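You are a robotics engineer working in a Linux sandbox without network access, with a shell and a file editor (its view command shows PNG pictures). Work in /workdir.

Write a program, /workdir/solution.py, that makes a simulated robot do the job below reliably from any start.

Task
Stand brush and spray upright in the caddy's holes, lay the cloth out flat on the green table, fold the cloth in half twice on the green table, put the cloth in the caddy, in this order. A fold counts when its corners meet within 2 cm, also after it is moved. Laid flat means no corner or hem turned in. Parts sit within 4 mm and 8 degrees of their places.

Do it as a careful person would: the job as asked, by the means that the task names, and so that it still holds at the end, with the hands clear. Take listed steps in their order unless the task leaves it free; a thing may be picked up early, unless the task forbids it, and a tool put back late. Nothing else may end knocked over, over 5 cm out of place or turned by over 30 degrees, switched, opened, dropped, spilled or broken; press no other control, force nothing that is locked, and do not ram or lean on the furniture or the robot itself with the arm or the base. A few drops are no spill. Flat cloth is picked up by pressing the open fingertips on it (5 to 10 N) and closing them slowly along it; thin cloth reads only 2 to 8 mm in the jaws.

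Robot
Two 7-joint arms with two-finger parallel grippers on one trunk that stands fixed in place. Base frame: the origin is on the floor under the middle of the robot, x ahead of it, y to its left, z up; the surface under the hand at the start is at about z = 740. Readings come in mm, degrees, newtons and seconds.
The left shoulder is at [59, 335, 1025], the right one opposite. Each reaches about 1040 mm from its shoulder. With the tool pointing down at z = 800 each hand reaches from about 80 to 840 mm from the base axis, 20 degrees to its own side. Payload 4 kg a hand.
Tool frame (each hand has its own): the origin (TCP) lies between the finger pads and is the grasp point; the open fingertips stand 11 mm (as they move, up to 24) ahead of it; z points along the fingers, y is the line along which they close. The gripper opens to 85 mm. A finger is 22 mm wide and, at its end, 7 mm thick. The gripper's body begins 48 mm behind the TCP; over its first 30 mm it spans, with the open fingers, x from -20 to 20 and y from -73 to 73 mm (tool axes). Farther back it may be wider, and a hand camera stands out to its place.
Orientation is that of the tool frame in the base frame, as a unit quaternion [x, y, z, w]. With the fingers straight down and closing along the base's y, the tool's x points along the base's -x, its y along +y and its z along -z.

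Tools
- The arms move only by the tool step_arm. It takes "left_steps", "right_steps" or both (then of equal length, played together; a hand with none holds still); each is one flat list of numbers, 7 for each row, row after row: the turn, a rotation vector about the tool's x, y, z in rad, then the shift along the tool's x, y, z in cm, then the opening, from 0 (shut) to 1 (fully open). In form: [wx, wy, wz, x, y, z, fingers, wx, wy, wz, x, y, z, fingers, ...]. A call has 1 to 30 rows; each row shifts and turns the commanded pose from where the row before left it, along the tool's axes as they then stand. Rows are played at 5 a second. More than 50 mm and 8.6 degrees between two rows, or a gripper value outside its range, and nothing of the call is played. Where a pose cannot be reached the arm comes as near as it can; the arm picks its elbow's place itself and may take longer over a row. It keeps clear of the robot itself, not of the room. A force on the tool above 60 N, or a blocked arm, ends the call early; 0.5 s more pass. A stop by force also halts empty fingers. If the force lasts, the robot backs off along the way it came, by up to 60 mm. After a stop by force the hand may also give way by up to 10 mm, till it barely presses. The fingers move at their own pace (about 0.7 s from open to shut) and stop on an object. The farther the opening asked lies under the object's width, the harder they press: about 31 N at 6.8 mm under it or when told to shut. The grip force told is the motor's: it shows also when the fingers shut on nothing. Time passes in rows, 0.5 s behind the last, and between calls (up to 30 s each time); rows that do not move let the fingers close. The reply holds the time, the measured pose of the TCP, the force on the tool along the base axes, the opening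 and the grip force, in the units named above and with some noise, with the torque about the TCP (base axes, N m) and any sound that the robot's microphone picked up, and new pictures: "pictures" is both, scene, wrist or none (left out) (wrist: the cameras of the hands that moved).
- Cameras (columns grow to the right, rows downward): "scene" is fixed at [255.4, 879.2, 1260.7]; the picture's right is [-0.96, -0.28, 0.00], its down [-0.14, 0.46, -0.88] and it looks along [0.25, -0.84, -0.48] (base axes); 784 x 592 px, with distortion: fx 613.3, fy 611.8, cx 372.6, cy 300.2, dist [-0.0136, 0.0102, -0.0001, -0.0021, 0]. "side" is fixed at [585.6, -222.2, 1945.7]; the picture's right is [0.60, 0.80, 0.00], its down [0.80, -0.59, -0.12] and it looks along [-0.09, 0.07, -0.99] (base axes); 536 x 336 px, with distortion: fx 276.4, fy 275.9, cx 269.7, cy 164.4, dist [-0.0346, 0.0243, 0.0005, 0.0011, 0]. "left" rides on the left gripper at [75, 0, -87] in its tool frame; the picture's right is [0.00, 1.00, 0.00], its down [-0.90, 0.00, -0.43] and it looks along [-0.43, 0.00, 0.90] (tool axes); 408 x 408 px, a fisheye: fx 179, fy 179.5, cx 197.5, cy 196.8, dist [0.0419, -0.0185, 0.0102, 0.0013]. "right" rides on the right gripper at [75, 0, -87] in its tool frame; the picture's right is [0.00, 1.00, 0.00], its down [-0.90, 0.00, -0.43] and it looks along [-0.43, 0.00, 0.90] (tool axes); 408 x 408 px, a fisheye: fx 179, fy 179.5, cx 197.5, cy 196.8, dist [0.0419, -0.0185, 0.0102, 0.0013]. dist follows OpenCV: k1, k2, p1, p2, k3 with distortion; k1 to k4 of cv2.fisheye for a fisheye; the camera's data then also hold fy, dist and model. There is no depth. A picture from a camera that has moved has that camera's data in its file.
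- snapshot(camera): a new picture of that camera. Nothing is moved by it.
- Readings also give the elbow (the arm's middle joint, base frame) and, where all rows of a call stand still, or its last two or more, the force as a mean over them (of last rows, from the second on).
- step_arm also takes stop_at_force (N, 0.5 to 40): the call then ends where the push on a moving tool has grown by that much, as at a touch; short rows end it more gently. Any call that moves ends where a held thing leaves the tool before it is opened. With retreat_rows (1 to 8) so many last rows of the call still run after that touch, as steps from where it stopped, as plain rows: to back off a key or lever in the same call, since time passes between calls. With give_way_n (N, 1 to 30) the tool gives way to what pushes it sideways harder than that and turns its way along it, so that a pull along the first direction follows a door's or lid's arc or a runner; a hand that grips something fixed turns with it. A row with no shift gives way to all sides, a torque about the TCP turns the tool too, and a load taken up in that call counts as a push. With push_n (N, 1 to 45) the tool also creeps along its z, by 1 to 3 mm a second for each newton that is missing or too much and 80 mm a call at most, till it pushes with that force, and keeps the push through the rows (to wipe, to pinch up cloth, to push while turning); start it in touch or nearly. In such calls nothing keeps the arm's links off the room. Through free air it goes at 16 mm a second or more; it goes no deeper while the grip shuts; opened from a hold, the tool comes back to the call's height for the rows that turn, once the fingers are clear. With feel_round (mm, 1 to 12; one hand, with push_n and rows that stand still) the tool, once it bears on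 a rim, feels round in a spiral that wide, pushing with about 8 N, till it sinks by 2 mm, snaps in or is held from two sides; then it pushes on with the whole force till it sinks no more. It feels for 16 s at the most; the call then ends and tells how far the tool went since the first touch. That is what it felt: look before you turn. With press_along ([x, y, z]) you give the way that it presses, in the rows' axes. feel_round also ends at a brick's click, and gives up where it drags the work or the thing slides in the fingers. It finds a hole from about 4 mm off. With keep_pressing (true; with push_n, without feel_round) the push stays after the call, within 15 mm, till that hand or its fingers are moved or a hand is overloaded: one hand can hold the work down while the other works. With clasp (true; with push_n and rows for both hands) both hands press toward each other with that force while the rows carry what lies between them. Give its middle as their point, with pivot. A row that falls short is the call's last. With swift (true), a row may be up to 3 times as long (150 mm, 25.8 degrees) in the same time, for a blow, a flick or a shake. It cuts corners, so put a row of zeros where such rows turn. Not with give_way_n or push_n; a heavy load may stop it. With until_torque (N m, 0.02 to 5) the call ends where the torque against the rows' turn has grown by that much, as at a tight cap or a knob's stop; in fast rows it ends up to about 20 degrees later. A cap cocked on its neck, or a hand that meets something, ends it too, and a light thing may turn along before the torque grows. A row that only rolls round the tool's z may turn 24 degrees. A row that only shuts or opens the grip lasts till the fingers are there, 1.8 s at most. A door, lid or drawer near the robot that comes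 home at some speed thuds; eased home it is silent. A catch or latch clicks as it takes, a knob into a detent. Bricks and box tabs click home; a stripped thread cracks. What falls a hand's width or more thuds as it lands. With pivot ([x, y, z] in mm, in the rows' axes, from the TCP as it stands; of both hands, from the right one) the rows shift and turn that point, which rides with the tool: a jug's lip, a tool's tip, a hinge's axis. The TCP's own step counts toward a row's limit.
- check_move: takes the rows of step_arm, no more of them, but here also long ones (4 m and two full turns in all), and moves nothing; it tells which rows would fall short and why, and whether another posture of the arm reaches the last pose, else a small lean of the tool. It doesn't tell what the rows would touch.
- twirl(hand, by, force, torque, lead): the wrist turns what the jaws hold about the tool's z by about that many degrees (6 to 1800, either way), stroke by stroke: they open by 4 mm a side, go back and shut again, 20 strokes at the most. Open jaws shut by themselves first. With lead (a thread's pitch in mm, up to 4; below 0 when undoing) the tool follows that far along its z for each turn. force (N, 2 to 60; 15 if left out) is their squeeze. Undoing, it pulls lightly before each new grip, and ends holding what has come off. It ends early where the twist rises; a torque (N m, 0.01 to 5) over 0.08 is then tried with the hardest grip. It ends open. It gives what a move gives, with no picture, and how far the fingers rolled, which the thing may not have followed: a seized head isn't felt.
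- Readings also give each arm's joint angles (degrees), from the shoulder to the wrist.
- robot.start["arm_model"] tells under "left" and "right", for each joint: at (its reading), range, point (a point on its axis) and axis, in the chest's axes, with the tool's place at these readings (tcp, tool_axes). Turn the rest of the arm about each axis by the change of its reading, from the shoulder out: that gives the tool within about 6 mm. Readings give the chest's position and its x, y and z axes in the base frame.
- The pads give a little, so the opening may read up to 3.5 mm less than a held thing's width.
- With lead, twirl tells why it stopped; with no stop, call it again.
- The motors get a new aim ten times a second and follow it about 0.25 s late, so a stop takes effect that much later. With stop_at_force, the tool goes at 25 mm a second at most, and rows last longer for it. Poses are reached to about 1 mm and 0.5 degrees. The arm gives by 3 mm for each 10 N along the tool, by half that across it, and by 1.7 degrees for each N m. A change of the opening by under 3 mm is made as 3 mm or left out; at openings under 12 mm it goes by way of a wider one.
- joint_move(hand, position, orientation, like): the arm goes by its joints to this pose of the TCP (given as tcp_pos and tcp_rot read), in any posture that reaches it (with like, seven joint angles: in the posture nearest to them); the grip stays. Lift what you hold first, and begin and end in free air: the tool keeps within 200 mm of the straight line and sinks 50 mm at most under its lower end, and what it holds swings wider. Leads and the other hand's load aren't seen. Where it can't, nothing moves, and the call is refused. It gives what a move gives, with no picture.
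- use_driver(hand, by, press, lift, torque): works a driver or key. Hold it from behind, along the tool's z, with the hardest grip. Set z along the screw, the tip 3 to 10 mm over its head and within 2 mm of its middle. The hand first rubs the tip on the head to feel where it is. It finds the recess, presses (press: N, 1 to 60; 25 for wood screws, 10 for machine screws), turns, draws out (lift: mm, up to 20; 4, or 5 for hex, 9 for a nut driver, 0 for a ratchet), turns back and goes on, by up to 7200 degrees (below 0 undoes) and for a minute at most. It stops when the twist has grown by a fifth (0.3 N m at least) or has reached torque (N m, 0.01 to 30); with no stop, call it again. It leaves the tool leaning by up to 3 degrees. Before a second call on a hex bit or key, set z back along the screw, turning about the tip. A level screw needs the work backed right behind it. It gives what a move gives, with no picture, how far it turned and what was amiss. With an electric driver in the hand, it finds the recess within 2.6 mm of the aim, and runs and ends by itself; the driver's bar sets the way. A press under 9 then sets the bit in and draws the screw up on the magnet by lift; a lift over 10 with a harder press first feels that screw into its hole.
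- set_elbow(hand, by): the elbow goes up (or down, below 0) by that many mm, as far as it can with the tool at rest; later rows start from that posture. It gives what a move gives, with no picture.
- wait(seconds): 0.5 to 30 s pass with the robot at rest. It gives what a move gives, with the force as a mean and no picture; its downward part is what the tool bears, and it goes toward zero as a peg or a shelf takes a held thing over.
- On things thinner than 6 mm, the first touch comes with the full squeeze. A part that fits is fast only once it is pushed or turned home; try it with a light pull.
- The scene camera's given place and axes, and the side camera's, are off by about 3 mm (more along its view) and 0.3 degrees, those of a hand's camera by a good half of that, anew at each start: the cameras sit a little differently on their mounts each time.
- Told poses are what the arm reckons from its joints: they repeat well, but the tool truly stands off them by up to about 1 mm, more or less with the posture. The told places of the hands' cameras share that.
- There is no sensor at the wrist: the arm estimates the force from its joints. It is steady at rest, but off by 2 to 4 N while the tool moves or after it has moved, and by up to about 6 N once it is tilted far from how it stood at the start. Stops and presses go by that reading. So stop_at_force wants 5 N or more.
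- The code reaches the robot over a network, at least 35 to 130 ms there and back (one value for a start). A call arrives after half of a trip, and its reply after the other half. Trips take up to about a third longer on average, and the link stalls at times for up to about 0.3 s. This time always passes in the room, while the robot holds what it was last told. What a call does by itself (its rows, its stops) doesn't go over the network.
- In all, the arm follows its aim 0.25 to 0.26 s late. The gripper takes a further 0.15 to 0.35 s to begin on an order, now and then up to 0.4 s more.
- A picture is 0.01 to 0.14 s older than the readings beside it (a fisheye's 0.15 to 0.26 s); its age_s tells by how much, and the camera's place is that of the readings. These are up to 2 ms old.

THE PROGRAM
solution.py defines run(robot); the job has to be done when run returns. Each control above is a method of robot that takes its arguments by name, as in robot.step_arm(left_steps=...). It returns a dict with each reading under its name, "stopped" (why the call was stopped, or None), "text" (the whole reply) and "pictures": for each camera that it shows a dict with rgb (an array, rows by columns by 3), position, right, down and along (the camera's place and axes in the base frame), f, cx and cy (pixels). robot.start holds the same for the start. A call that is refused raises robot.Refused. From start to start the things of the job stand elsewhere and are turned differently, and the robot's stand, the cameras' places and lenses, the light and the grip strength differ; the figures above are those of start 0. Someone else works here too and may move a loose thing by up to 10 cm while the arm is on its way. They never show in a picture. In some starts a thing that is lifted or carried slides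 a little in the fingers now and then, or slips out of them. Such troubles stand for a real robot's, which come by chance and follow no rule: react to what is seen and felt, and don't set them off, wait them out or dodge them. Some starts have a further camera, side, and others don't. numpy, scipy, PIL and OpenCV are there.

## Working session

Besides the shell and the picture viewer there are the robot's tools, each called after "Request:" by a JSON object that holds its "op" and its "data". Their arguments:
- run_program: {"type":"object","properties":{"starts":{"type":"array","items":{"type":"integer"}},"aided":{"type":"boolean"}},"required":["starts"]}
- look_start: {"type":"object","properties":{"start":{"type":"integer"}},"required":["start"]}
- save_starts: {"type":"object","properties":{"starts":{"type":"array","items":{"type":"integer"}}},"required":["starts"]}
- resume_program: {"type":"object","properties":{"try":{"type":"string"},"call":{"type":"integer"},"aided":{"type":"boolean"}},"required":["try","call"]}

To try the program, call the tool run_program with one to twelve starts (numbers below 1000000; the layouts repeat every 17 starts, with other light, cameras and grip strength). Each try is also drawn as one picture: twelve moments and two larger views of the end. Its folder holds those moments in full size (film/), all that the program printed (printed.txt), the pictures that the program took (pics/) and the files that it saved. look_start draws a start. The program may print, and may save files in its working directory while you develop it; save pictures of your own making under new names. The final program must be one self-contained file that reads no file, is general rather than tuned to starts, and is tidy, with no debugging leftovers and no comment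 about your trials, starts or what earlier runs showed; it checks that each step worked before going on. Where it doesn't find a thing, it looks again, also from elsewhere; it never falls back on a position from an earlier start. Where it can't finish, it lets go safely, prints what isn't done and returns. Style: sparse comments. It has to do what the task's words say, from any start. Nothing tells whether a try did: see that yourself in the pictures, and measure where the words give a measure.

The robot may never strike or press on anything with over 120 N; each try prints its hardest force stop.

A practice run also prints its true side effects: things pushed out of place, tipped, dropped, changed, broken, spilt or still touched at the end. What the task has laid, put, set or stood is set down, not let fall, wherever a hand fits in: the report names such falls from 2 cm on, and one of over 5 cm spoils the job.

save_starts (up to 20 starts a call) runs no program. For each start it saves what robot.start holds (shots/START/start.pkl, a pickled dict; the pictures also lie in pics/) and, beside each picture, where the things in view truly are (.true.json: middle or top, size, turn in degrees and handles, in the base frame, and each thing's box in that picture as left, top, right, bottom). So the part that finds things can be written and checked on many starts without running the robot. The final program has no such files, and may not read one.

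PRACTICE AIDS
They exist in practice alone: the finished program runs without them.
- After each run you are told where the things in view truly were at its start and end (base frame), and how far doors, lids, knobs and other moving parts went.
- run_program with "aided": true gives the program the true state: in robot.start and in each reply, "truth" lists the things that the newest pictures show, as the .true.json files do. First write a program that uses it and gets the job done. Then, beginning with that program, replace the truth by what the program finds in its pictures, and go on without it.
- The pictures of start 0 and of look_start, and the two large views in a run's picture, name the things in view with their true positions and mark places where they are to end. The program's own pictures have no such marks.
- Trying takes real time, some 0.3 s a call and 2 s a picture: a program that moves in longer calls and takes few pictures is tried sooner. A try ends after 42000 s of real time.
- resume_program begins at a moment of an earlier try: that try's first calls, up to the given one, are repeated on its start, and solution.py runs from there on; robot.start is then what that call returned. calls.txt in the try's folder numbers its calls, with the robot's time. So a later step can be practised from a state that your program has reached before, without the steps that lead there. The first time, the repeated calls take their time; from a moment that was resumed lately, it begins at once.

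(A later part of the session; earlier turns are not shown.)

```bash
cd /workdir/dev; cat base.py motion.py geom.py
```

```text
import math
import numpy as np
import cv2
from scipy import ndimage
from scipy.spatial.transform import Rotation as Rot

HANDS = ("left", "right")
UP = np.array([0.0, 0.0, 1.0])
R_DOWN = np.diag([-1.0, 1.0, -1.0])
TOP = 740.0
SIDE = 315.0


def vec(*a):
    return np.array(a, float)


def unit(v):
    v = np.asarray(v, float)
    return v / (np.linalg.norm(v) + 1e-12)


def norm(v):
    return float(np.linalg.norm(v))


def rot(axis, deg):
    return Rot.from_rotvec(unit(axis) * math.radians(deg)).as_matrix()


class Cam:
    def __init__(self, pic):
        self.rgb = np.ascontiguousarray(pic["rgb"])
        self.p = np.array(pic["position"], float)
        u, _, vt = np.linalg.svd(np.array([pic["right"], pic["down"], pic["along"]], float))
        self.R = u @ vt
        self.f = np.array([pic["f"], pic.get("fy", pic["f"])], float)
        self.c = np.array([pic["cx"], pic["cy"]], float)
        self.fish = pic.get("model") == "fisheye"
        self.k = np.zeros(5)
        k = np.ravel(pic.get("dist", []))
        self.k[:len(k)] = k
        self.h, self.w = self.rgb.shape[:2]

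    def _bend(self, t):
        k, s = self.k, t * t
        return t * (1 + s * (k[0] + s * (k[1] + s * (k[2] + s * k[3]))))

    def _warp(self, xy):
        k = self.k
        x, y = xy[..., 0], xy[..., 1]
        s = np.minimum(x * x + y * y, 3.0)
        g = 1 + s * (k[0] + s * (k[1] + s * k[4]))
        return np.stack([x * g + 2 * k[2] * x * y + k[3] * (s + 2 * x * x),
                         y * g + k[2] * (s + 2 * y * y) + 2 * k[3] * x * y], -1)

    def project(self, P):
        q = (np.asarray(P, float) - self.p) @ self.R.T
        if self.fish:
            r = np.hypot(q[..., 0], q[..., 1]) + 1e-9
            xy = q[..., :2] * (self._bend(np.minimum(np.arctan2(r, q[..., 2]), 1.6)) / r)[..., None]
        else:
            xy = self._warp(q[..., :2] / np.maximum(q[..., 2:], 1e-3))
        return xy * self.f + self.c

    def rays(self, uv):
        xy = (np.asarray(uv, float) - self.c) / self.f
        if self.fish:
            r = np.hypot(xy[..., 0], xy[..., 1]) + 1e-9
            grid = np.linspace(0, 1.7, 600)
            t = np.interp(r, self._bend(grid), grid)
            q = np.concatenate([xy * (np.sin(t) / r)[..., None], np.cos(t)[..., None]], -1)
        else:
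            g = xy.copy()
            for _ in range(6):
                g += xy - self._warp(g)
            q = np.concatenate([g, np.ones_like(g[..., :1])], -1)
            q /= np.linalg.norm(q, axis=-1, keepdims=True)
        return q @ self.R

    def on_plane(self, uv, z):
        d = self.rays(uv)
        return self.p + d * ((z - self.p[2]) / np.minimum(d[..., 2], -1e-3))[..., None]


SHOULDER = {"left": vec(59, 335), "right": vec(59, -335)}
OUT = {"left": 1, "right": -1}
INWARD = {"left": 270, "right": 90}
REST = {"rows": 2}


def pose_rot(a):
    lean = Rot.from_rotvec(np.radians([a[2], a[1], 0.0])).as_matrix()
    return rot(UP, a[0]) @ R_DOWN @ lean


def pose_angles(R, near):
    z = R.T @ -UP
    s = math.hypot(z[0], z[1])
    t = math.degrees(math.atan2(s, z[2])) / max(s, 1e-9)
    pitch, roll = -z[0] * t, z[1] * t
    flat = R @ pose_rot((0, pitch, roll)).T
    yaw = math.degrees(math.atan2(flat[1, 0], flat[0, 0]))
    return vec(near + (yaw - near + 180) % 360 - 180, pitch, roll)


def to(p=None, a=None, w=None):
    return {"p": p, "a": a, "w": w}


class Arms:
    def __init__(self, robot):
        self.robot = robot
        self.p, self.R, self.a, self.w = {}, {}, {h: vec(0, 0, 0) for h in HANDS}, {}
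        self.read(robot.start)
        for h in HANDS:
            self.w[h] = min(85.0, self.width(h))
            az = self.azimuth(h, self.p[h])
            j7 = self.last[h + "_joint angles"][6] * (1 if h == "left" else -1)
            self.a[h] = pose_angles(self.R[h], az + 180 - j7)

    @staticmethod
    def azimuth(h, p):
        d = p[:2] - SHOULDER[h]
        return math.degrees(math.atan2(d[1], d[0]))

    def read(self, r):
        self.last = r
        for h in HANDS:
            self.p[h] = vec(*r[h + "_tcp_pos"])
            self.R[h] = Rot.from_quat(r[h + "_tcp_rot"]).as_matrix()
            self.a[h] = pose_angles(self.R[h], self.a[h][0])
        return r

    def width(self, h):
        return self.last[h + "_width"]

    def force(self, h):
        return vec(*self.last[h + "_force"])

    def look(self, name):
        return Cam(self.robot.snapshot(camera=name)["pictures"][name])

    def move(self, *legs, speed=230.0, **opts):
        """Each leg is a dict of hand -> to(...), with optional 'rows' or 'speed'."""
        hands = [h for h in HANDS if any(h in leg for leg in legs)]
        at = {h: (self.p[h], self.a[h], self.w[h]) for h in hands}
        path = {h: [] for h in hands}
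        for leg in legs:
            goal, n = {}, leg.get("rows", 1)
            for h in hands:
                t = leg.get(h, to())
                p = at[h][0] if t["p"] is None else np.array(t["p"], float)
                a = at[h][1] if t["a"] is None else np.pad(np.ravel(t["a"]).astype(float), (0, 3))[:3]
                goal[h] = (p, a, at[h][2] if t["w"] is None else t["w"])
                n = max(n, math.ceil(norm(p - at[h][0]) / min(47.0, leg.get("speed", speed) / 5)),
                        math.ceil((norm(a[1:] - at[h][1][1:]) ** 2 * 1.2 + (a[0] - at[h][1][0]) ** 2) ** 0.5 / 7.6))
            for h in hands:
                for i in range(1, n + 1):
                    path[h].append(tuple(u + (v - u) * i / n for u, v in zip(at[h], goal[h])))
            at = goal
        total = len(path[hands[0]])
        size = math.ceil(total / math.ceil(total / 30))
        prev = {h: (self.p[h], self.R[h]) for h in hands}
        for k in range(0, total, size):
            steps = {}
            for h in hands:
                p0, R0 = prev[h]
                rows = []
                for p, a, w in path[h][k:k + size]:
                    R = pose_rot(a)
                    turn, shift = Rot.from_matrix(R0.T @ R).as_rotvec(), R0.T @ (p - p0) / 10
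                    rows += [*turn, *shift, min(1.0, max(0.0, w / 85))]
                    p0, R0 = p, R
                prev[h] = (p0, R0)
                steps[h + "_steps"] = [round(float(x), 5) for x in rows]
            r = self.robot.step_arm(**steps, **opts)
            for h in hands:
                _, self.a[h], self.w[h] = path[h][min(total, k + size) - 1]
            self.read(r)
            if r["stopped"]:
                break
        return r


TIP = 24.0


def P(xy, z):
    return vec(xy[0], xy[1], z)


def heading(d):
    return math.degrees(math.atan2(d[1], d[0]))


def toward(deg):
    return vec(math.cos(math.radians(deg)), math.sin(math.radians(deg)))


def wrap(deg):
    return (deg + 180) % 360 - 180


def perp(d):
    return vec(-d[1], d[0])


def other(h):
    return "right" if h == "left" else "left"


def leaned(yaw, lean):
    """Angles of a tool whose fingers point along the horizontal vector lean, by its length in degrees."""
    t = pose_rot((yaw, 0, 0)).T @ P(lean, 0)
    return vec(yaw, t[0], -t[1])


def in_reach(h, tip, a):
    z = pose_rot(a)[:, 2]
    d = tip - (310 + TIP) * z - P(SHOULDER[h], 1025)
    L = norm(d)
    if not 265 < L < 715:
        return False
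    rise = math.asin(d[2] / L) - math.acos((L * L + 314 ** 2 - 421 ** 2) / (2 * L * 314))
    return P(unit(d[:2]) * math.cos(rise), math.sin(rise)) @ z > math.cos(math.radians(110))


def tip_to(h, tip, yaw, w=None, lean=(0, 0)):
    """Fingertips to a point; the tool leans outward or inward as far as the reach asks for."""
    out = unit(tip[:2] - SHOULDER[h])
    ways = (leaned(yaw, vec(*lean) + out * deg) for deg in sorted(range(-24, 64, 3), key=abs))
    a = next((a for a in ways if in_reach(h, tip, a)), leaned(yaw, vec(*lean)))
    return to(tip - TIP * pose_rot(a)[:, 2], a, w)


def yaw_margin(h, xy, yaw):
    return 180 - abs(yaw - Arms.azimuth(h, xy) - 180)


def pick_yaw(h, xy, yaw, step=180, then=None, now=None, shun=()):
    """Of the equivalent yaws, one that keeps the camera off the shunned places and the wrist off its ends,
    also after a later (place, turn)."""
    def worth(y):
        m = yaw_margin(h, xy, y)
        if then is not None:
            m = min(m, yaw_margin(h, then[0], y + then[1]))
        blocked = any(norm(xy[:2] - toward(y) * 75 - p) < 60 for p in shun)
        return min(m, 30) - (0 if now is None else abs(y - now) / 20) + m / 100 - 25 * blocked
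    return max((yaw % step + step * k for k in range(-360 // step, 720 // step)), key=worth)
```

```bash
cd /workdir/dev; cat shape.py see.py hang.py
```

```text
def plan_grid(box, z, res):
    X, Y = np.meshgrid(np.arange(box[0], box[1], res), np.arange(box[2], box[3], res), indexing="ij")
    return np.stack([X, Y, np.full(X.shape, z)], -1)


def plan_view(cam, box, z, res=1.0):
    uv = cam.project(plan_grid(box, z, res)).astype(np.float32)
    return cv2.remap(cam.rgb, uv[..., 0], uv[..., 1], cv2.INTER_LINEAR).astype(np.float32)


def blueness(f):
    s = f.sum(-1) + 30
    return np.minimum((f[..., 2] - f[..., 1]) / s, (f[..., 2] - f[..., 0]) / s - 0.04)


def disc(r):
    return cv2.getStructuringElement(cv2.MORPH_ELLIPSE, (2 * r + 1, 2 * r + 1))


def fit_line(q):
    m = q.mean(0)
    d = np.linalg.eigh(np.cov((q - m).T))[1][:, 1]
    return m, d * (1 if d @ (q[-1] - q[0]) >= 0 else -1)


def cross_lines(a, b):
    return a[0] + a[1] * np.linalg.solve(np.array([a[1], -b[1]]).T, b[0] - a[0])[0]


class Corner:
    def __init__(self, c, seen, i):
        n = len(c)
        self.i, self.sides, self.runs, lines = i, [], [], []
        for sg in (1, -1):
            q = c[(i + sg * np.arange(5, min(310, n // 2))) % n]
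            k = 12
            while k + 4 <= len(q):
                m, d = fit_line(q[:k + 4])
                if np.abs((q[:k + 4] - m) @ perp(d)).max() > 1.3 + k / 60:
                    break
                k += 4
            lines.append(fit_line(q[:min(k, 45)]))
            self.sides.append(lines[-1][1])
            self.runs.append(k + 5)
        self.angle = math.degrees(math.acos(np.clip(self.sides[0] @ self.sides[1], -1, 1)))
        self.tip, self.blunt = c[i], 8.0
        if 25 < self.angle < 150:
            x = cross_lines(*lines)
            self.blunt = float(np.linalg.norm(c[(i + np.arange(-8, 9)) % n] - x, axis=1).min())
            if self.blunt < 7:
                self.tip = x
        self.inward = unit(perp(self.sides[0]) - perp(self.sides[1]) + self.sides[0] + self.sides[1])
        self.seen = bool(seen[(i + np.arange(-25, 26)) % n].all())
        self.worth = (math.exp(-((self.angle - 89) / 16) ** 2) * min(1, min(self.runs) / 55) ** 1.5
                      * (0.7 + 0.3 * min(1, max(self.runs) / 80)) / (1 + (self.blunt / 5.5) ** 4) * self.seen)


class Shape:
    """The cloth's outline on the table's plane, with its corners."""

    def __init__(self, cam, box, z):
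        self.origin = vec(box[0], box[2])
        self.image = cv2.GaussianBlur(plan_view(cam, box, z), (0, 0), 1.0)
        blue = blueness(self.image) > 0.048
        mask = cv2.morphologyEx(blue.astype(np.uint8), cv2.MORPH_CLOSE, disc(1))
        found = cv2.findContours(mask, cv2.RETR_EXTERNAL, cv2.CHAIN_APPROX_NONE)[0]
        best = max(found, key=cv2.contourArea, default=None)
        self.area = 0.0 if best is None else cv2.contourArea(best)
        self.corners, self.whole = [], False
        if self.area < 600:
            self.area = 0.0
            return
        self.mask = cv2.drawContours(np.zeros_like(mask), [best], -1, 1, -1)
        c = best[:, 0, ::-1].astype(float)
        if np.sum(c[:, 0] * np.roll(c[:, 1], -1) - c[:, 1] * np.roll(c[:, 0], -1)) < 0:
            c = c[::-1]
        c = sum(np.roll(c, k, 0) for k in (-1, 0, 1)) / 3
        c = np.r_[c, c[:1]]
        s = np.r_[0, np.cumsum(np.linalg.norm(np.diff(c, axis=0), axis=1))]
        c = np.stack([np.interp(np.arange(0, s[-1]), s, c[:, k]) for k in (0, 1)], -1)
        light = self.image.sum(-1)
        hidden = (light < 0.3 * np.median(light[light > 90])) & (cv2.dilate(self.mask, disc(2)) == 0)
        hidden[[0, -1]] = hidden[:, [0, -1]] = True
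        hidden = cv2.dilate(hidden.astype(np.uint8), disc(9))
        seen = hidden[tuple(np.round(c).astype(int).T)] == 0
        self.whole = bool(seen.all())
        self.c = c = c + self.origin
        self.centre = np.argwhere(self.mask).mean(0) + self.origin
        a, b = np.roll(c, -12, 0) - c, np.roll(c, 12, 0) - c
        inner = np.degrees(np.arctan2(a[:, 0] * b[:, 1] - a[:, 1] * b[:, 0], (a * b).sum(1))) % 360
        least = np.min([np.roll(inner, k) for k in range(-9, 10)], 0)
        self.corners = [Corner(c, seen, i) for i in np.flatnonzero((inner == least) & (inner < 145))]

    def covers(self, pts):
        k = np.round(np.asarray(pts) - self.origin).astype(int).reshape(-1, 2)
        inside = ((k >= 0) & (k < self.mask.shape)).all(1)
        return np.where(inside, self.mask[tuple(np.clip(k, 0, np.array(self.mask.shape) - 1).T)], 0)

    def footing(self, xy, yaw, width):
        """The smaller share of a fingertip that would stand on cloth."""
        d = toward(yaw)
        along = np.arange(-10, 11, 2.0)[:, None] * d
        return min(self.covers(xy + along + perp(d) * s * (width / 2 + 3.5)).mean() for s in (1, -1))

    def rim(self, xy, inward):
        """Where a line through a point near the outline enters the cloth."""
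        line = xy + np.arange(-20, 25, 0.5)[:, None] * inward
        return line[np.argmax(self.covers(line))]

    def beyond(self, earlier):
        """The area that lies outside an earlier outline."""
        return int((self.mask & (1 - cv2.dilate(earlier.mask, disc(7)))).sum()) if self.area else math.inf

    def middle_lines(self):
        corners = self.quad()[0]
        middles = (corners + np.roll(corners, 1, 0)) / 2
        return [(middles[k], middles[k - 2]) for k in range(4)]

    def quad(self):
        """The four outermost corners, counterclockwise, and how far the outline strays from their sides."""
        box = cv2.boxPoints(cv2.minAreaRect(self.c.astype(np.float32))).astype(float)
        box = box[np.argsort([heading(p - self.centre) for p in box])]
        pts = []
        for k in range(4):
            out = unit(unit(box[k] - box[k - 1]) + unit(box[k] - box[(k + 1) % 4]))
            p = self.c[np.argmax(self.c @ out)]
            near = [q.tip for q in self.corners if norm(q.tip - p) < 8]
            pts.append(near[0] if near else p)
        pts = np.array(pts)
        poly = pts.astype(np.float32)
        stray = max(abs(cv2.pointPolygonTest(poly, (float(x), float(y)), True)) for x, y in self.c[::3])
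        return pts, stray


# ---------------------------------------------------------------- seeing the solid things

def ramp(x, lo, hi):
    return np.clip((x - lo) / (hi - lo), 0, 1)


def climb(worth, x, steps, rounds):
    """Coordinate search with steps that halve."""
    x, best = np.array(x, float), worth(x)
    for k in range(rounds):
        for _ in range(6):
            start = best
            for move in np.r_[np.diag(steps), -np.diag(steps)] / 2 ** k:
                value = worth(x + move)
                if value > best:
                    x, best = x + move, value
            if best == start:
                break
    return x, best


class Sight:
    """A picture sorted into colours, which are told against the table's green."""

    def __init__(self, cam, gripping=False):
        self.cam = cam
        f = cv2.GaussianBlur(cam.rgb.astype(np.float32), (0, 0), 0.7)
        s = f.sum(-1) + 30
        r, b = (f[..., 1] - f[..., 0]) / s, (f[..., 1] - f[..., 2]) / s
        table = f[(r > 0.033) & (r < 0.12) & (b > 0.033) & (b < 0.12) & (s > 150)]
        f *= vec(132, 160, 133) / np.median(table, 0) if len(table) > 500 else 1
        s = f.sum(-1) + 30
        r, b = (f[..., 1] - f[..., 0]) / s, (f[..., 1] - f[..., 2]) / s
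        self.green = ramp(r, 0.02, 0.045) * ramp(b, 0, 0.025) * ramp(f[..., 0], 40, 85)
        self.white = ramp(r, 0.045, 0.025) * ramp(np.abs(r) + np.abs(b), 0.1, 0.06) * ramp(f[..., 0], 90, 130)
        teal = ramp(r, 0.08, 0.18) * ramp(r * s, 25, 45) * ramp(b, -0.05, -0.02) * ramp(b, 0.11, 0.08)
        black = ramp(f[..., 1], 105, 55) * ramp(r * s, 45, 30) * ramp(b * s, -15, -5)
        brown = ramp(r, 0, -0.04) * ramp(r, -0.2, -0.15) * ramp(b, 0.01, 0.03) * ramp(s, 420, 360)
        self.gain = {"white": self.white - self.green, "teal": teal - self.green - 0.3 * self.white,
                     "black": black - self.green - self.white, "brown": brown - self.green - self.white}
        if cam.fish and not gripping:
            u, v = ((np.arange(n) - c) / cam.f[0] for n, c in zip((cam.w, cam.h), cam.c))
            fingers = ((v[:, None] > 0.09) & (np.abs(u) > 0.29)) | (v[:, None] > 0.5)
            for gain in self.gain.values():
                gain[fingers & (gain > 0)] = 0

    def plan(self, layer, box, z, res):
        uv = self.cam.project(plan_grid(box, z, res)).astype(np.float32)
        return cv2.remap(layer, uv[..., 0], uv[..., 1], cv2.INTER_LINEAR)

    def spots(self, colour, z):
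        """Where the patches of a colour would lie at a height, the largest first."""
        _, _, stats, centres = cv2.connectedComponentsWithStats((self.gain[colour] > 0.5).astype(np.uint8))
        order = [k for k in np.argsort(-stats[:, 4]) if k and stats[k, 4] > 8]
        return self.cam.on_plane(centres[order], z)[:, :2]

    def match(self, solids, fine=4):
        """The number of pixels that bear out these convex solids, and the number that they cover."""
        solids = sorted(solids, key=lambda s: -norm(s[0].mean(0) - self.cam.p))
        shapes = [self.cam.project(pts) for pts, _ in solids]
        lo = np.clip(np.concatenate(shapes).min(0), 0, (self.cam.w, self.cam.h)).astype(int)
        hi = np.clip(np.concatenate(shapes).max(0) + 2, 0, (self.cam.w, self.cam.h)).astype(int)
        if (hi <= lo).any():
            return 0.0, 0.0
        drawn = np.zeros((hi - lo)[::-1] * fine, np.uint8)
        for k, uv in enumerate(shapes, 1):
            corners = np.round(((uv - lo + 0.5) * fine - 0.5) * 16).astype(np.int32)
            cv2.fillConvexPoly(drawn, cv2.convexHull(corners), k, shift=4)
        good = whole = 0.0
        for k, (_, colour) in enumerate(solids, 1):
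            if colour:
                cover = cv2.resize((drawn == k).astype(np.uint8) * 255, tuple(map(int, hi - lo)), interpolation=cv2.INTER_AREA) / 255
                good += float((cover * self.gain[colour][lo[1]:hi[1], lo[0]:hi[0]]).sum())
                whole += float(cover.sum())
        return good, whole


def borne_out(sights, solids):
    return sum(s.match(solids)[0] for s in sights)


def share_seen(sights, solids):
    return max(good / (whole + 1.0) for good, whole in (s.match(solids) for s in sights))


def find_table(sights):
    """Near, far, right and left edge of the green top."""
    box, res = (100, 1150, -750, 750), 4
    green = np.max([s.plan(s.green, box, TOP, res) for s in sights], 0) > 0.6
    green = cv2.morphologyEx(green.astype(np.uint8), cv2.MORPH_OPEN, disc(2))
    n, labels, stats, _ = cv2.connectedComponentsWithStats(green)
    if n < 2 or stats[1:, 4].max() * res ** 2 < 2 * SIDE ** 2:
        return None
    green = labels == 1 + np.argmax(stats[1:, 4])
    xs, ys = (np.flatnonzero(n > 0.3 * n.max()) * res for n in (green.sum(1), green.sum(0)))
    return box[0] + int(xs[0]), box[0] + int(xs[-1]), box[2] + int(ys[0]), box[2] + int(ys[-1])


class Caddy:
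    """A square tray with a block on one side, in which are the two holes."""
    HALF, WALL, FLOOR, BLOCK, REACH, APART = 107.5, 22.0, 4.0, 34.0, 132.5, 40.0

    def __init__(self, x, y, yaw):
        self.centre, self.yaw = vec(x, y), yaw

    def at(self, ahead, left):
        d = toward(self.yaw)
        return self.centre + d * ahead + perp(d) * left

    def hole(self, side):
        return self.at(self.REACH, side * self.APART)

    def room(self, xy):
        """How far a place lies outside the tray; below 0 within it."""
        d = toward(self.yaw)
        return max(abs((xy - self.centre) @ d), abs((xy - self.centre) @ perp(d))) - self.HALF

    def solids(self):
        boxes = ((-self.HALF, self.HALF, self.HALF, self.WALL), (self.HALF, self.HALF + 50, 75, self.BLOCK))
        return [(np.array([P(self.at(a, b), TOP + z) for a in np.linspace(a0, a1, 4) for b in np.linspace(-w, w, 4) for z in (0, top)]),
                 "white") for a0, a1, w, top in boxes]

    def refit(self, sight):
        x, _ = climb(lambda x: sight.match(Caddy(*x).solids(), 2)[0], (*self.centre, self.yaw), (6, 6, 3), 4)
        return Caddy(*x)

    @staticmethod
    def find(sight, box):
        white = cv2.morphologyEx((sight.plan(sight.white, box, TOP + 20, 3) > 0.5).astype(np.uint8), cv2.MORPH_OPEN, disc(6))
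        guesses = []
        for c in cv2.findContours(white, cv2.RETR_EXTERNAL, cv2.CHAIN_APPROX_SIMPLE)[0]:
            if cv2.contourArea(c) * 9 > 15000:
                xy, _, yaw = cv2.minAreaRect((c[:, 0, ::-1] * 3 + vec(box[0], box[2])).astype(np.float32))
                guesses += [Caddy(*(xy - 25 * toward(a)), wrap(a)).refit(sight) for a in yaw + 90 * np.arange(4)]
        best = max(guesses, key=lambda c: share_seen([sight], c.solids()), default=None)
        return best if best and share_seen([sight], best.solids()) > 0.7 else None


def find_hole(cam, near, radii):
    """Middle, radius and clearness of the round dark hole near a place on the caddy's block."""
    res, span = 0.5, max(radii) + 11
    box = (near[0] - span, near[0] + span, near[1] - span, near[1] + span)
    light = cv2.GaussianBlur(np.log(plan_view(cam, box, TOP + Caddy.BLOCK, res).sum(-1) + 30), (0, 0), 1.0)
    best = None
    for radius in radii:
        n = int(radius / res) + 5
        out = np.hypot(*np.mgrid[-n:n + 1, -n:n + 1]) * res - radius
        inner, outer = np.exp(-(out + 1) ** 2), np.exp(-(out - 1) ** 2)
        edge = cv2.matchTemplate(light, (outer / outer.sum() - inner / inner.sum()).astype(np.float32), cv2.TM_CCORR)
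        edge = cv2.resize(edge, None, fx=5, fy=5, interpolation=cv2.INTER_CUBIC)
        k = np.array(np.unravel_index(edge.argmax(), edge.shape))
        if best is None or edge.max() > best[2]:
            best = (near - span + ((k - 2) / 5 + n) * res, radius, float(edge.max()))
    return best


class Item:
    """A round thing, as sections (from, radius, to, radius, colour) along its axis."""

    def __init__(self, name, bore, grip, heel, mark, sections):
        self.name, self.bore, self.grip, self.heel, self.mark, self.sections = name, bore, grip, heel, mark, sections
        self.radius, self.length = sections[0][1], sections[-1][2]

    def solids(self, foot, axis=UP, sunk=0):
        u = unit(np.cross(axis, vec(0.3, 0.5, 0.4)))
        turn = np.linspace(0, 2 * math.pi, 20, endpoint=False)[:, None]
        ring = np.cos(turn) * u + np.sin(turn) * np.cross(axis, u)
        return [(np.r_[foot + axis * max(a, sunk) + ring * ra, foot + axis * b + ring * rb], colour)
                for a, ra, b, rb, colour in self.sections]

    def pose(self, x):
        """Foot and axis: (x, y) stands for upright, (x, y, heading) for lying with its middle there."""
        if len(x) == 2:
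            return P(x, TOP), UP
        axis = P(toward(x[2]), 0)
        return P(x, TOP + self.radius) - axis * self.length / 2, axis

    def refit(self, sights, x):
        return climb(lambda x: borne_out(sights, self.solids(*self.pose(x))), x, (4, 4, 10)[:len(x)], 5)

    def foot_seen(self, cam, guess):
        """Where the foot is, from the edge of the lower end against a lighter ground."""
        red = cv2.GaussianBlur(cam.rgb[..., 0].astype(np.float32), (0, 0), 0.6)
        spread = math.acos(self.radius / norm((cam.p - guess)[:2]))
        turn = math.radians(heading(cam.p - guess)) + spread * np.r_[np.linspace(-1, 1, 25), [-1, 1] * 5]
        out = np.stack([np.cos(turn), np.sin(turn), 0 * turn], -1)
        rim = out * self.radius + np.r_[np.full(25, self.heel), np.linspace(5, 28, 10)][:, None] * UP

        def edge(xy):
            uv = cam.project(P(xy, guess[2]) + np.array([rim + out, rim - out]))
            outside, inside = ndimage.map_coordinates(red, [uv[..., 1], uv[..., 0]], order=1)
            return (outside - inside).mean()
        start = max((guess[:2] + (x, y) for x in range(-9, 10) for y in range(-9, 10)), key=edge)
        return P(climb(edge, start, (0.5, 0.5), 3)[0], guess[2])

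    def slip_seen(self, sight, foot, hinge):
        """How far a held thing has slid down, and tilted about the fingers' line, from where its foot should be."""
        def share(x):
            axis = rot(hinge, x[1]) @ UP
            return share_seen([sight], self.solids(foot + UP * self.grip - axis * (self.grip + x[0]), axis))
        return climb(share, (0, 0), (6, 4), 4)

    def find(self, sights, within):
        colour, height = self.mark
        upright = [xy for s in sights for xy in [p for p in s.spots(colour, TOP + height) if within(p)][:3]]
        lying = [(*(xy - toward(a) * (height - self.length / 2)), a) for s in sights
                 for xy in [p for p in s.spots(colour, TOP + self.radius) if within(p)][:3] for a in range(0, 360, 20)]
        fits = [self.refit(sights, max(guesses, key=lambda x: borne_out(sights, self.solids(*self.pose(x)))))
                for guesses in (upright, lying) if guesses]
        x = max((fit for fit in fits if within(fit[0][:2])), key=lambda fit: fit[1], default=[None])[0]
        return x if x is not None and share_seen(sights, self.solids(*self.pose(x))) > 0.45 else None


BRUSH = Item("brush", bore=13.0, grip=80.0, heel=0.0, mark=("brown", 103),
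             sections=[(0, 12, 70, 12, "black"), (70, 12, 82, 12, None), (82, 11, 105, 16, "brown"), (105, 16, 115, 9, "brown")])
SPRAY = Item("spray", bore=17.0, grip=67.0, heel=4.0, mark=("teal", 42),
             sections=[(0, 17, 76, 17, "teal"), (76, 17, 83, 11, "teal"), (83, 11, 112, 11, "white")])


def hanging_tips(cam, top):
    """The lowest tips of the cloth that hangs from top, on the upright plane through top that faces the camera."""
    side = perp(unit((top - cam.p)[:2]))
    S, Z = np.meshgrid(np.arange(-140.0, 140), np.arange(top[2] - 40, TOP - 40, -1))
    pts = np.concatenate([top[:2] + S[..., None] * side, Z[..., None]], -1)
    uv = cam.project(pts).astype(np.float32)
    f = cv2.GaussianBlur(cv2.remap(cam.rgb, uv[..., 0], uv[..., 1], cv2.INTER_LINEAR).astype(np.float32), (0, 0), 1.2)
    r, g, b = np.moveaxis(f, -1, 0)
    blue = (blueness(f) > 0.055) & (g - r > 0.4 * (b - r)) & (b > 45)
    labels, n = ndimage.label(cv2.morphologyEx(blue.astype(np.uint8), cv2.MORPH_OPEN, disc(1)))
    sizes = np.bincount(labels.ravel())[1:]
    if not n or sizes.max() < 500:
        return []
    mask = labels == 1 + np.argmax(sizes)
    pale = ((b - r) / (r + g + b + 30) > 0.06) & (b > g) & (b > 70)
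    mask = ndimage.binary_dilation(mask, np.array([[0, 0, 0], [0, 1, 0], [1, 1, 1]]), 45, pale)
    depth = np.where(mask.any(0), len(mask) - 1 - np.argmax(mask[::-1], 0), -1)
    tips = {}
    for c in np.argsort(-depth, kind="stable"):
        near = np.arange(max(0, c - 20), min(len(depth), c + 21))
        if depth[c] >= max(depth[near].max(), depth.max() - 45) and all(abs(c - k) > 20 for k in tips):
            tips[c] = pts[depth[c], int(near[depth[near] >= depth[c] - 3].mean())]
    SHOW.append((f, mask, [(c, depth[c]) for c in tips]))  #D
    return list(tips.values())


def lowest_tip(views, top):
    """The lowest tip that two views, each a camera's place and the tips it sees, agree on."""
    (p, ps), (q, qs) = views
    found = []
    for u in (tip - p for tip in ps):
        for v in (tip - q for tip in qs):
            s, t = np.linalg.lstsq(np.array([u[:2], -v[:2]]).T, (q - p)[:2], rcond=None)[0]
            tip, higher = sorted((p + s * u, q + t * v), key=lambda x: x[2])
            if higher[2] - tip[2] < 45 and norm((tip - top)[:2]) < 130 and tip[2] > TOP + 60:
                found.append((higher[2] + 0.5 * (higher[2] - tip[2]) + 0.1 * norm((tip - top)[:2]), tip))
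    return min(found, key=lambda x: x[0], default=[0, None])[1]
```

```bash
cd /workdir/dev; cat dbg.py hands.py items.py
```

```text
import time as _time, pickle as _pickle, os as _os
_LOG = open("log.txt", "a")
_N = [0]
SHOW = []
_T0 = _time.time()
try:
    K = int(_os.getcwd().split("start")[-1].split("_")[0])
except ValueError:
    K = 0
np.set_printoptions(precision=1, suppress=True, linewidth=200)


def log(*a):
    print(*[("%.2f" % x if isinstance(x, float) else x) for x in a], file=_LOG, flush=True)


def T(rb, name):
    return rb.things.get(name) or {"top": [0, 0, 0], "centre": [0, 0, 0], "tilt": None}


def true_item(rb, item):
    t = T(rb, "dusting brush" if item.name == "brush" else "screen spray")
    return t["centre"], t["tilt"]


class Spy:
    def __init__(self, robot):
        self._r, self.start, self.Refused = robot, robot.start, robot.Refused
        self.n, self.t, self.things = 0, 0, {}
        self.learn(robot.start)

    def learn(self, r):
        for t in (r.get("truth") or []):
            if "centre" in t or t["name"] != "caddy":
                self.things[t["name"]] = t
        self.cloth = self.things.get("cloth")

    def __getattr__(self, name):
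        f = getattr(self._r, name)

        def call(**k):
            r = f(**k)
            self.n += 1
            self.t = r.get("time", self.t)
            if name == "snapshot":
                self.learn(r)
            elif name != "check_move":
                extra = [l for l in r["text"].split("\n") if not l.startswith(("left_", "right_", "chest", "time")) and "joints allow" not in l]
                hs = [h for h in HANDS if h + "_steps" in k or k.get("hand") == h]
                log(f"  #{self.n} t={self.t}", {a: b for a, b in k.items() if not a.endswith("steps")} or "",
                    *[f"| {h[0]} {r[h+'_tcp_pos']} F{r[h+'_force']} w{r[h+'_width']} g{r[h+'_grasp_force']} j{[round(j) for j in r[h+'_joint angles']]}" for h in hs], *[e[:220] for e in extra])
            return r
        return call


def note(job, tag, s=None, marks=()):
    rb = job.robot
    t = rb.cloth
    _N[0] += 1
    log(f"== {_N[0]:02d} {tag} call={rb.n} t={rb.t} real={_time.time()-_T0:.0f}", "" if not t else f"true {[[round(x) for x in c] for c in t['own_corners']]} top {t['top_z']} open {t['lies_open']}")
    if SHOW:
        ims = []
        for f, m, tips in SHOW:
            im = np.ascontiguousarray(f.astype(np.uint8)[..., ::-1])
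            cv2.drawContours(im, cv2.findContours(m.astype(np.uint8), cv2.RETR_EXTERNAL, cv2.CHAIN_APPROX_NONE)[0], -1, (0, 255, 255), 1)
            for c in tips:
                cv2.circle(im, (int(c[0]), int(c[1])), 5, (0, 0, 255), 1)
            ims.append(im)
        cv2.imwrite(f"{_N[0]:02d}_{tag}.png", np.hstack(ims))
        SHOW.clear()
    if s is not None:
        im = np.ascontiguousarray(s.image.astype(np.uint8)[..., ::-1])
        px = lambda p: tuple(int(round(x)) for x in (np.array(p[:2]) - s.origin)[::-1])
        if s.area:
            for q in s.corners:
                cv2.circle(im, px(q.tip), 4, (0, 0, 255) if q.worth > 0.5 else (0, 200, 255) if q.worth > 0.15 else (128, 128, 128), 1)
            log("     area %.3f whole %s" % (s.area / 9e4, s.whole), *[f"[{q.tip} a{q.angle:.0f} r{q.runs} b{q.blunt:.1f} w{q.worth:.2f}]" for q in s.corners if q.worth > 0.1])
        for c in (t["own_corners"] if t else []):
            cv2.drawMarker(im, px(c), (255, 255, 255), cv2.MARKER_CROSS, 7)
        for g, y in marks:
            d = toward(y[0])
            for sg in (1, -1):
                cv2.line(im, px(g + perp(d) * sg * 17 - d * 11), px(g + perp(d) * sg * 17 + d * 11), (255, 0, 255), 3)
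        cv2.imwrite(f"{_N[0]:02d}_{tag}.png", im[::-1, ::-1])


# ---------------------------------------------------------------- what all steps share

class Trouble(Exception):
    pass


class Bench(Arms):
    """The robot at its table."""
    caddy = None

    def tip(self, h):
        return self.p[h] + TIP * self.R[h][:, 2]

    def holds(self, h):
        return self.w[h] == 0 and self.width(h) > 0.5

    def on_table(self, xy, margin=0):
        return self.near + margin < xy[0] < self.far - margin and self.right + margin < xy[1] < self.left - margin

    def park(self, h):
        at = vec(400, self.mid + OUT[h] * 330, TOP + 300)
        return to(at, vec(pick_yaw(h, at, 180 + OUT[h] * 60, now=self.a[h][0]), 0, 0))

    def camera_over(self, h, xy, height, yaw):
        return tip_to(h, P(xy + toward(yaw) * 75, TOP + height - 87 - TIP), yaw, 85)

    def rise(self, hands, height):
        low = {h: to(P(self.p[h], TOP + height)) for h in hands if self.p[h][2] < TOP + height - 10}
        return [low] if low else []

    def raise_elbows(self):
        for h in HANDS:
            if abs(self.last[h + "_joint angles"][2]) > 15:
                self.read(self.robot.set_elbow(hand=h, by=200))

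    def untangle(self, h):
        """Bring an empty arm whose wrist has flipped or whose elbow has sunk back to its plain posture."""
        joints = self.last[h + "_joint angles"]
        if joints[5] < 0 or abs(joints[2]) > 50:
            self.move(*self.rise([h], 110), {h: self.park(h)})
            try:
                reply = self.robot.joint_move(hand=h, position=self.p[h].tolist(), like=[5 * OUT[h], 10, 0, 100, 0, 70, -90],
                                              orientation=Rot.from_matrix(pose_rot((INWARD[h], 0, 0))).as_quat().tolist())
            except self.robot.Refused:
                return
            self.a[h] = vec(INWARD[h], 0, 0)
            self.read(reply)

    def look_around(self, turn=0):
        """Pictures of the whole table, from other places at each turn."""
        x, y = ((530, 0), (620, 60), (440, -50))[turn % 3]
        self.move(*self.rise(HANDS, 220), {"left": self.camera_over("left", vec(x - 30, y + 200), 470, 270),
                                           "right": self.camera_over("right", vec(x, y - 320), 470, 90)}, REST)
        self.sights = [Sight(self.look(name)) for name in ("right", "left", "scene")]

    def find_caddy(self, sights, again=False):
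        """Finds the caddy anew, or with again only where it seems moved; gives the picture that shows it."""
        for sight in sights:
            if again and share_seen([sight], self.caddy.solids()) > 0.85:
                return sight
            caddy = self.caddy and self.caddy.refit(sight)
            if not caddy or share_seen([sight], caddy.solids()) < 0.8:
                caddy = Caddy.find(sight, (self.near, self.far, self.right, self.left))
            if caddy:
                self.caddy, self.mid = caddy, max(0, caddy.centre[1] + Caddy.HALF + 215)
                return sight

    def find_fixtures(self):
        for turn in range(3):
            self.look_around(turn)
            edges = find_table(self.sights[:2])
            if edges:
                self.near, self.far, self.right, self.left = edges
                sight = self.find_caddy(self.sights[:2])
                if sight:
                    break
        else:
            raise Trouble("the table or the caddy is not to be seen")
        bores = {side: find_hole(sight.cam, self.caddy.hole(side), np.arange(11, 20, 0.5))[1] for side in (1, -1)}
        narrow = min(bores, key=bores.get)
        self.side = {BRUSH: narrow, SPRAY: -narrow}
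        log("table", edges, "caddy", self.caddy.centre, self.caddy.yaw, bores, "true", T(self.robot, "green table")["top"], T(self.robot, "caddy")["centre"])  #D


# ---------------------------------------------------------------- brush and spray

CARRY = 48.0


def gap_to_line(p, a, b):
    return norm(a + (b - a) * np.clip((p - a) @ (b - a) / (norm(b - a) ** 2 + 1e-9), 0, 1) - p)


class ItemWork(Bench):
    def locate(self, item):
        for turn in range(4):
            x = item.find(self.sights, self.on_table) if self.sights else None
            if x is not None:
                return x
            self.look_around(turn)
        raise Trouble(f"the {item.name} is not to be seen")

    def neighbours(self, item):
        return [x[:2] for k, x in self.places.items() if k is not item]

    def setting_yaw(self, h, item):
        yaw = self.caddy.yaw + 90 * self.side[item]
        return pick_yaw(h, self.caddy.hole(self.side[item]), yaw, 360)

    def stance(self, h, item, xy):
        """Yaw and lean for taking an upright thing from above, clear of its neighbour."""
        def worth(a):
            d = toward(a[0])
            room = min([max(abs((n - xy) @ d) - 20 - a[1], abs((n - xy) @ perp(d)) - 65) for n in self.neighbours(item)] + [45])
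            return room - a[1] - abs(a[0] - self.setting_yaw(h, item)) / 20
        ways = [vec(yaw, lean, 0) for yaw in range(0, 360, 10) for lean in range(0, 41, 8) if yaw_margin(h, xy, yaw) > 25
                and all(in_reach(h, P(xy, TOP + z), (yaw, lean, 0)) for z in (50, 145))]
        if not ways:
            raise Trouble(f"the {item.name} is out of reach")
        return max(ways, key=worth)

    def close_look(self, h, item, x, pose):
        """Hover over a thing till it is seen where it was expected; pose gives the hand's angles for a place."""
        for _ in range(4):
            a = pose(x)
            self.move(*self.rise([h], 170), {h: to(P(x, TOP + 170), a, 85)}, REST)
            self.sights = [Sight(self.look(h))]
            seen = item.find(self.sights, self.on_table)
            log("   hover", item.name, x, "->", seen, "true", true_item(self.robot, item))  #D
            if seen is None or len(seen) != len(x):
                return None
            x, moved = seen, norm(seen[:2] - x[:2])
            if moved < 15:
                return x

    def take(self, h, item, xy):
        """Grip an upright thing; gives where its foot is in the tool's frame, as the camera sees it."""
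        xy = self.close_look(h, item, xy, lambda xy: self.stance(h, item, xy))
        if xy is None:
            return None
        a, wide = self.a[h].round(), 2 * item.radius + 28
        self.move({h: to(P(xy, TOP + 150), a, wide)})
        stopped = self.move({h: to(P(xy, TOP + item.grip), a)}, stop_at_force=9)["stopped"]
        sight = Sight(self.look(h), gripping=True)
        seen = item.foot_seen(sight.cam, P(xy, TOP))[:2]
        log("   at grip", xy, "->", seen, share_seen([sight], item.solids(P(seen, TOP))), "true", true_item(self.robot, item))  #D
        if not stopped and norm(seen - xy) < 7 and share_seen([sight], item.solids(P(seen, TOP))) > 0.5:
            self.move({h: to(w=2 * item.radius + 4)}, {h: to(w=2 * item.radius - 9), "rows": 2})
            if self.grips(h, item):
                sight = Sight(self.look(h), gripping=True)
                seen = item.foot_seen(sight.cam, P(self.p[h], TOP))
                log("   gripped", self.p[h], "->", seen, "true", true_item(self.robot, item))  #D
                self.seating = item.slip_seen(sight, seen, self.R[h][:, 1])[0]
                return self.R[h].T @ (seen - self.p[h])
        self.move({h: to(w=wide)}, {"rows": 2}, *self.rise([h], 170))

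    def grips(self, h, item):
        return self.w[h] < 2 * item.radius and -5 < self.width(h) - 2 * item.radius < 10

    def carry(self, h, item, xy, a):
        """Take the held thing to a place, low over the table and round its neighbour."""
        here, z = self.p[h][:2], TOP + CARRY + item.grip
        routes = [[xy]] + [[n + toward(k) * 100, xy] for n in self.neighbours(item) for k in range(0, 360, 20)]

        def cost(route):
            legs = list(zip([here] + route, route))
            room = min([gap_to_line(n, *leg) for n in self.neighbours(item) for leg in legs] + [66])
            return sum(norm(q - p) for p, q in legs) - 20 * room + 500 * (not self.on_table(route[0], 20))
        route = min(routes, key=cost)
        turns = [self.a[h] + (a - self.a[h]) * (k + 1) / len(route) for k in range(len(route))]
        self.move({h: to(P(here, z))}, *[{h: to(P(p, z), turn)} for p, turn in zip(route, turns)], REST, speed=150)
        return self.grips(h, item)

    def has_slipped(self, h, item, foot, sight):
        seating, share = item.slip_seen(sight, self.p[h] + self.R[h] @ foot, self.R[h][:, 1])
        log("   slip", seating - self.seating, share, true_item(self.robot, item))  #D
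        return share < 0.45 or (np.abs(seating - self.seating) > (11, 9)).any()

    def sight_hole(self, h, item, foot):
        """Carry the thing beside its hole and find the hole from straight above."""
        lean, side = round(self.a[h][1]), self.side[item]
        for _ in range(4):
            hole, yaw = self.caddy.hole(side), self.setting_yaw(h, item)
            if not self.carry(h, item, hole + toward(yaw) * 56, vec(yaw, lean, 0)):
                return None
            sight = Sight(self.look(h), gripping=True)
            if self.has_slipped(h, item, foot, sight):
                return None
            if not self.find_caddy([sight]):
                self.find_caddy([Sight(self.look(name)) for name in (other(h), "scene")])
            elif norm(self.caddy.hole(side) - hole) < 12:
                xy, _, clearness = find_hole(sight.cam, self.caddy.hole(side), item.bore + np.arange(-0.75, 0.8, 0.25))
                log("   hole", hole, "->", xy, float(_), clearness, "true", vec(*T(self.robot, "caddy")["centre"][:2]) + vec(107.5, 40 * self.side[item]), true_item(self.robot, item))  #D
                if clearness > 0.2:
                    return xy
        return None

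    def seat(self, h, item, hole, foot):
        """Lower the thing into the hole; where it lands on the rim, lift it and try beside."""
        floor, d = TOP + Caddy.FLOOR, toward(self.a[h][0])

        def shift(xy, z):
            return {h: to(P(xy, z) - self.R[h] @ foot)}

        def now():
            return self.p[h] + self.R[h] @ foot
        self.move(shift(hole, TOP + CARRY), REST, speed=120)
        beside = sorted(((1.5 * i, 1.7 * (j + i % 2 / 2)) for i in range(-3, 4) for j in range(-2, 2)),
                        key=lambda p: math.hypot(p[0], 1.3 * p[1]))
        aim = hole
        for ahead, left in beside[1:16]:
            self.move(shift(aim, floor - 3), stop_at_force=6)
            log("   seat height", now()[2] - floor, "at", now()[:2] - hole)  #D
            if now()[2] < floor + 22 or not self.grips(h, item):
                break
            self.move(shift(hole + d * ahead + perp(d) * left, now()[2] + 4))
            aim = now()
        return now()[2] < floor + 22 and self.grips(h, item)

    def set_down(self, h, item, foot, a):
        """Stand the held thing on a free part of the table and let it go."""
        def shift(z):
            return {h: to(P(spot, TOP + z) - pose_rot(a) @ foot, a)}
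        spots = [vec(x, self.mid + y) for x in (640, 690) for y in (-60, -130, 10)]
        spot = max(spots, key=lambda p: min([norm(p - n) for n in self.neighbours(item)] + [150]))
        self.move(*self.rise([h], 240), {other(h): to(vec(300, OUT[other(h)] * 420, TOP + 360))})
        self.move(shift(160), shift(55), speed=150)
        if self.grips(h, item):
            self.move(shift(-8), stop_at_force=6)
        clear = self.p[h] - self.R[h][:, 2] * 60
        self.move({h: to(w=85)}, {"rows": 3}, {h: to(clear)}, {h: to(P(clear, TOP + 230))}, speed=150)

    def stand_up(self, h, item, x):
        """Take a lying thing across its middle, turn it upright and stand it on the table."""
        def pose(x):
            return vec(pick_yaw(h, x[:2], x[2] + 180, 360), -20, 0)
        x = self.close_look(h, item, x, pose)
        if x is None:
            return
        a, (foot, axis) = pose(x), item.pose(x)
        tip = P(foot + axis * 62, TOP + 7)
        self.move({h: to(tip + UP * 30 - TIP * pose_rot(a)[:, 2], a, 2 * item.radius + 26)})
        self.move({h: to(tip - TIP * pose_rot(a)[:, 2], a)}, stop_at_force=9)
        self.move({h: to(w=2 * item.radius - 9)}, {"rows": 3})
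        if self.grips(h, item):
            self.set_down(h, item, self.R[h].T @ (foot - self.p[h]), vec(205, 70, 0))

    def in_hole(self, item, sights):
        solids = item.solids(P(self.caddy.hole(self.side[item]), TOP + Caddy.FLOOR), sunk=Caddy.BLOCK - Caddy.FLOOR)
        log("   in hole?", item.name, share_seen(sights, solids), true_item(self.robot, item))  #D
        return share_seen(sights, solids) > 0.28

    def stand_in_hole(self, item, h="right"):
        for _ in range(6):
            x = self.places[item] = self.locate(item)
            note(self, item.name)  #D
            if len(x) == 3:
                self.stand_up(h, item, x)
            else:
                foot = self.take(h, item, x)
                hole = None if foot is None else self.sight_hole(h, item, foot)
                if hole is not None and self.seat(h, item, hole, foot):
                    self.move({h: to(w=2 * item.radius + 16)}, {"rows": 2}, *self.rise([h], 180), {h: to(w=85)}, REST, speed=150)
                    sights = [Sight(self.look(h))]
                    self.find_caddy(sights)
                    if self.in_hole(item, sights):
                        self.places[item] = hole
                        return
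                elif self.grips(h, item):
                    self.set_down(h, item, foot, self.a[h].copy())
            self.sights = []
        raise Trouble(f"the {item.name} does not stand in its hole")
```

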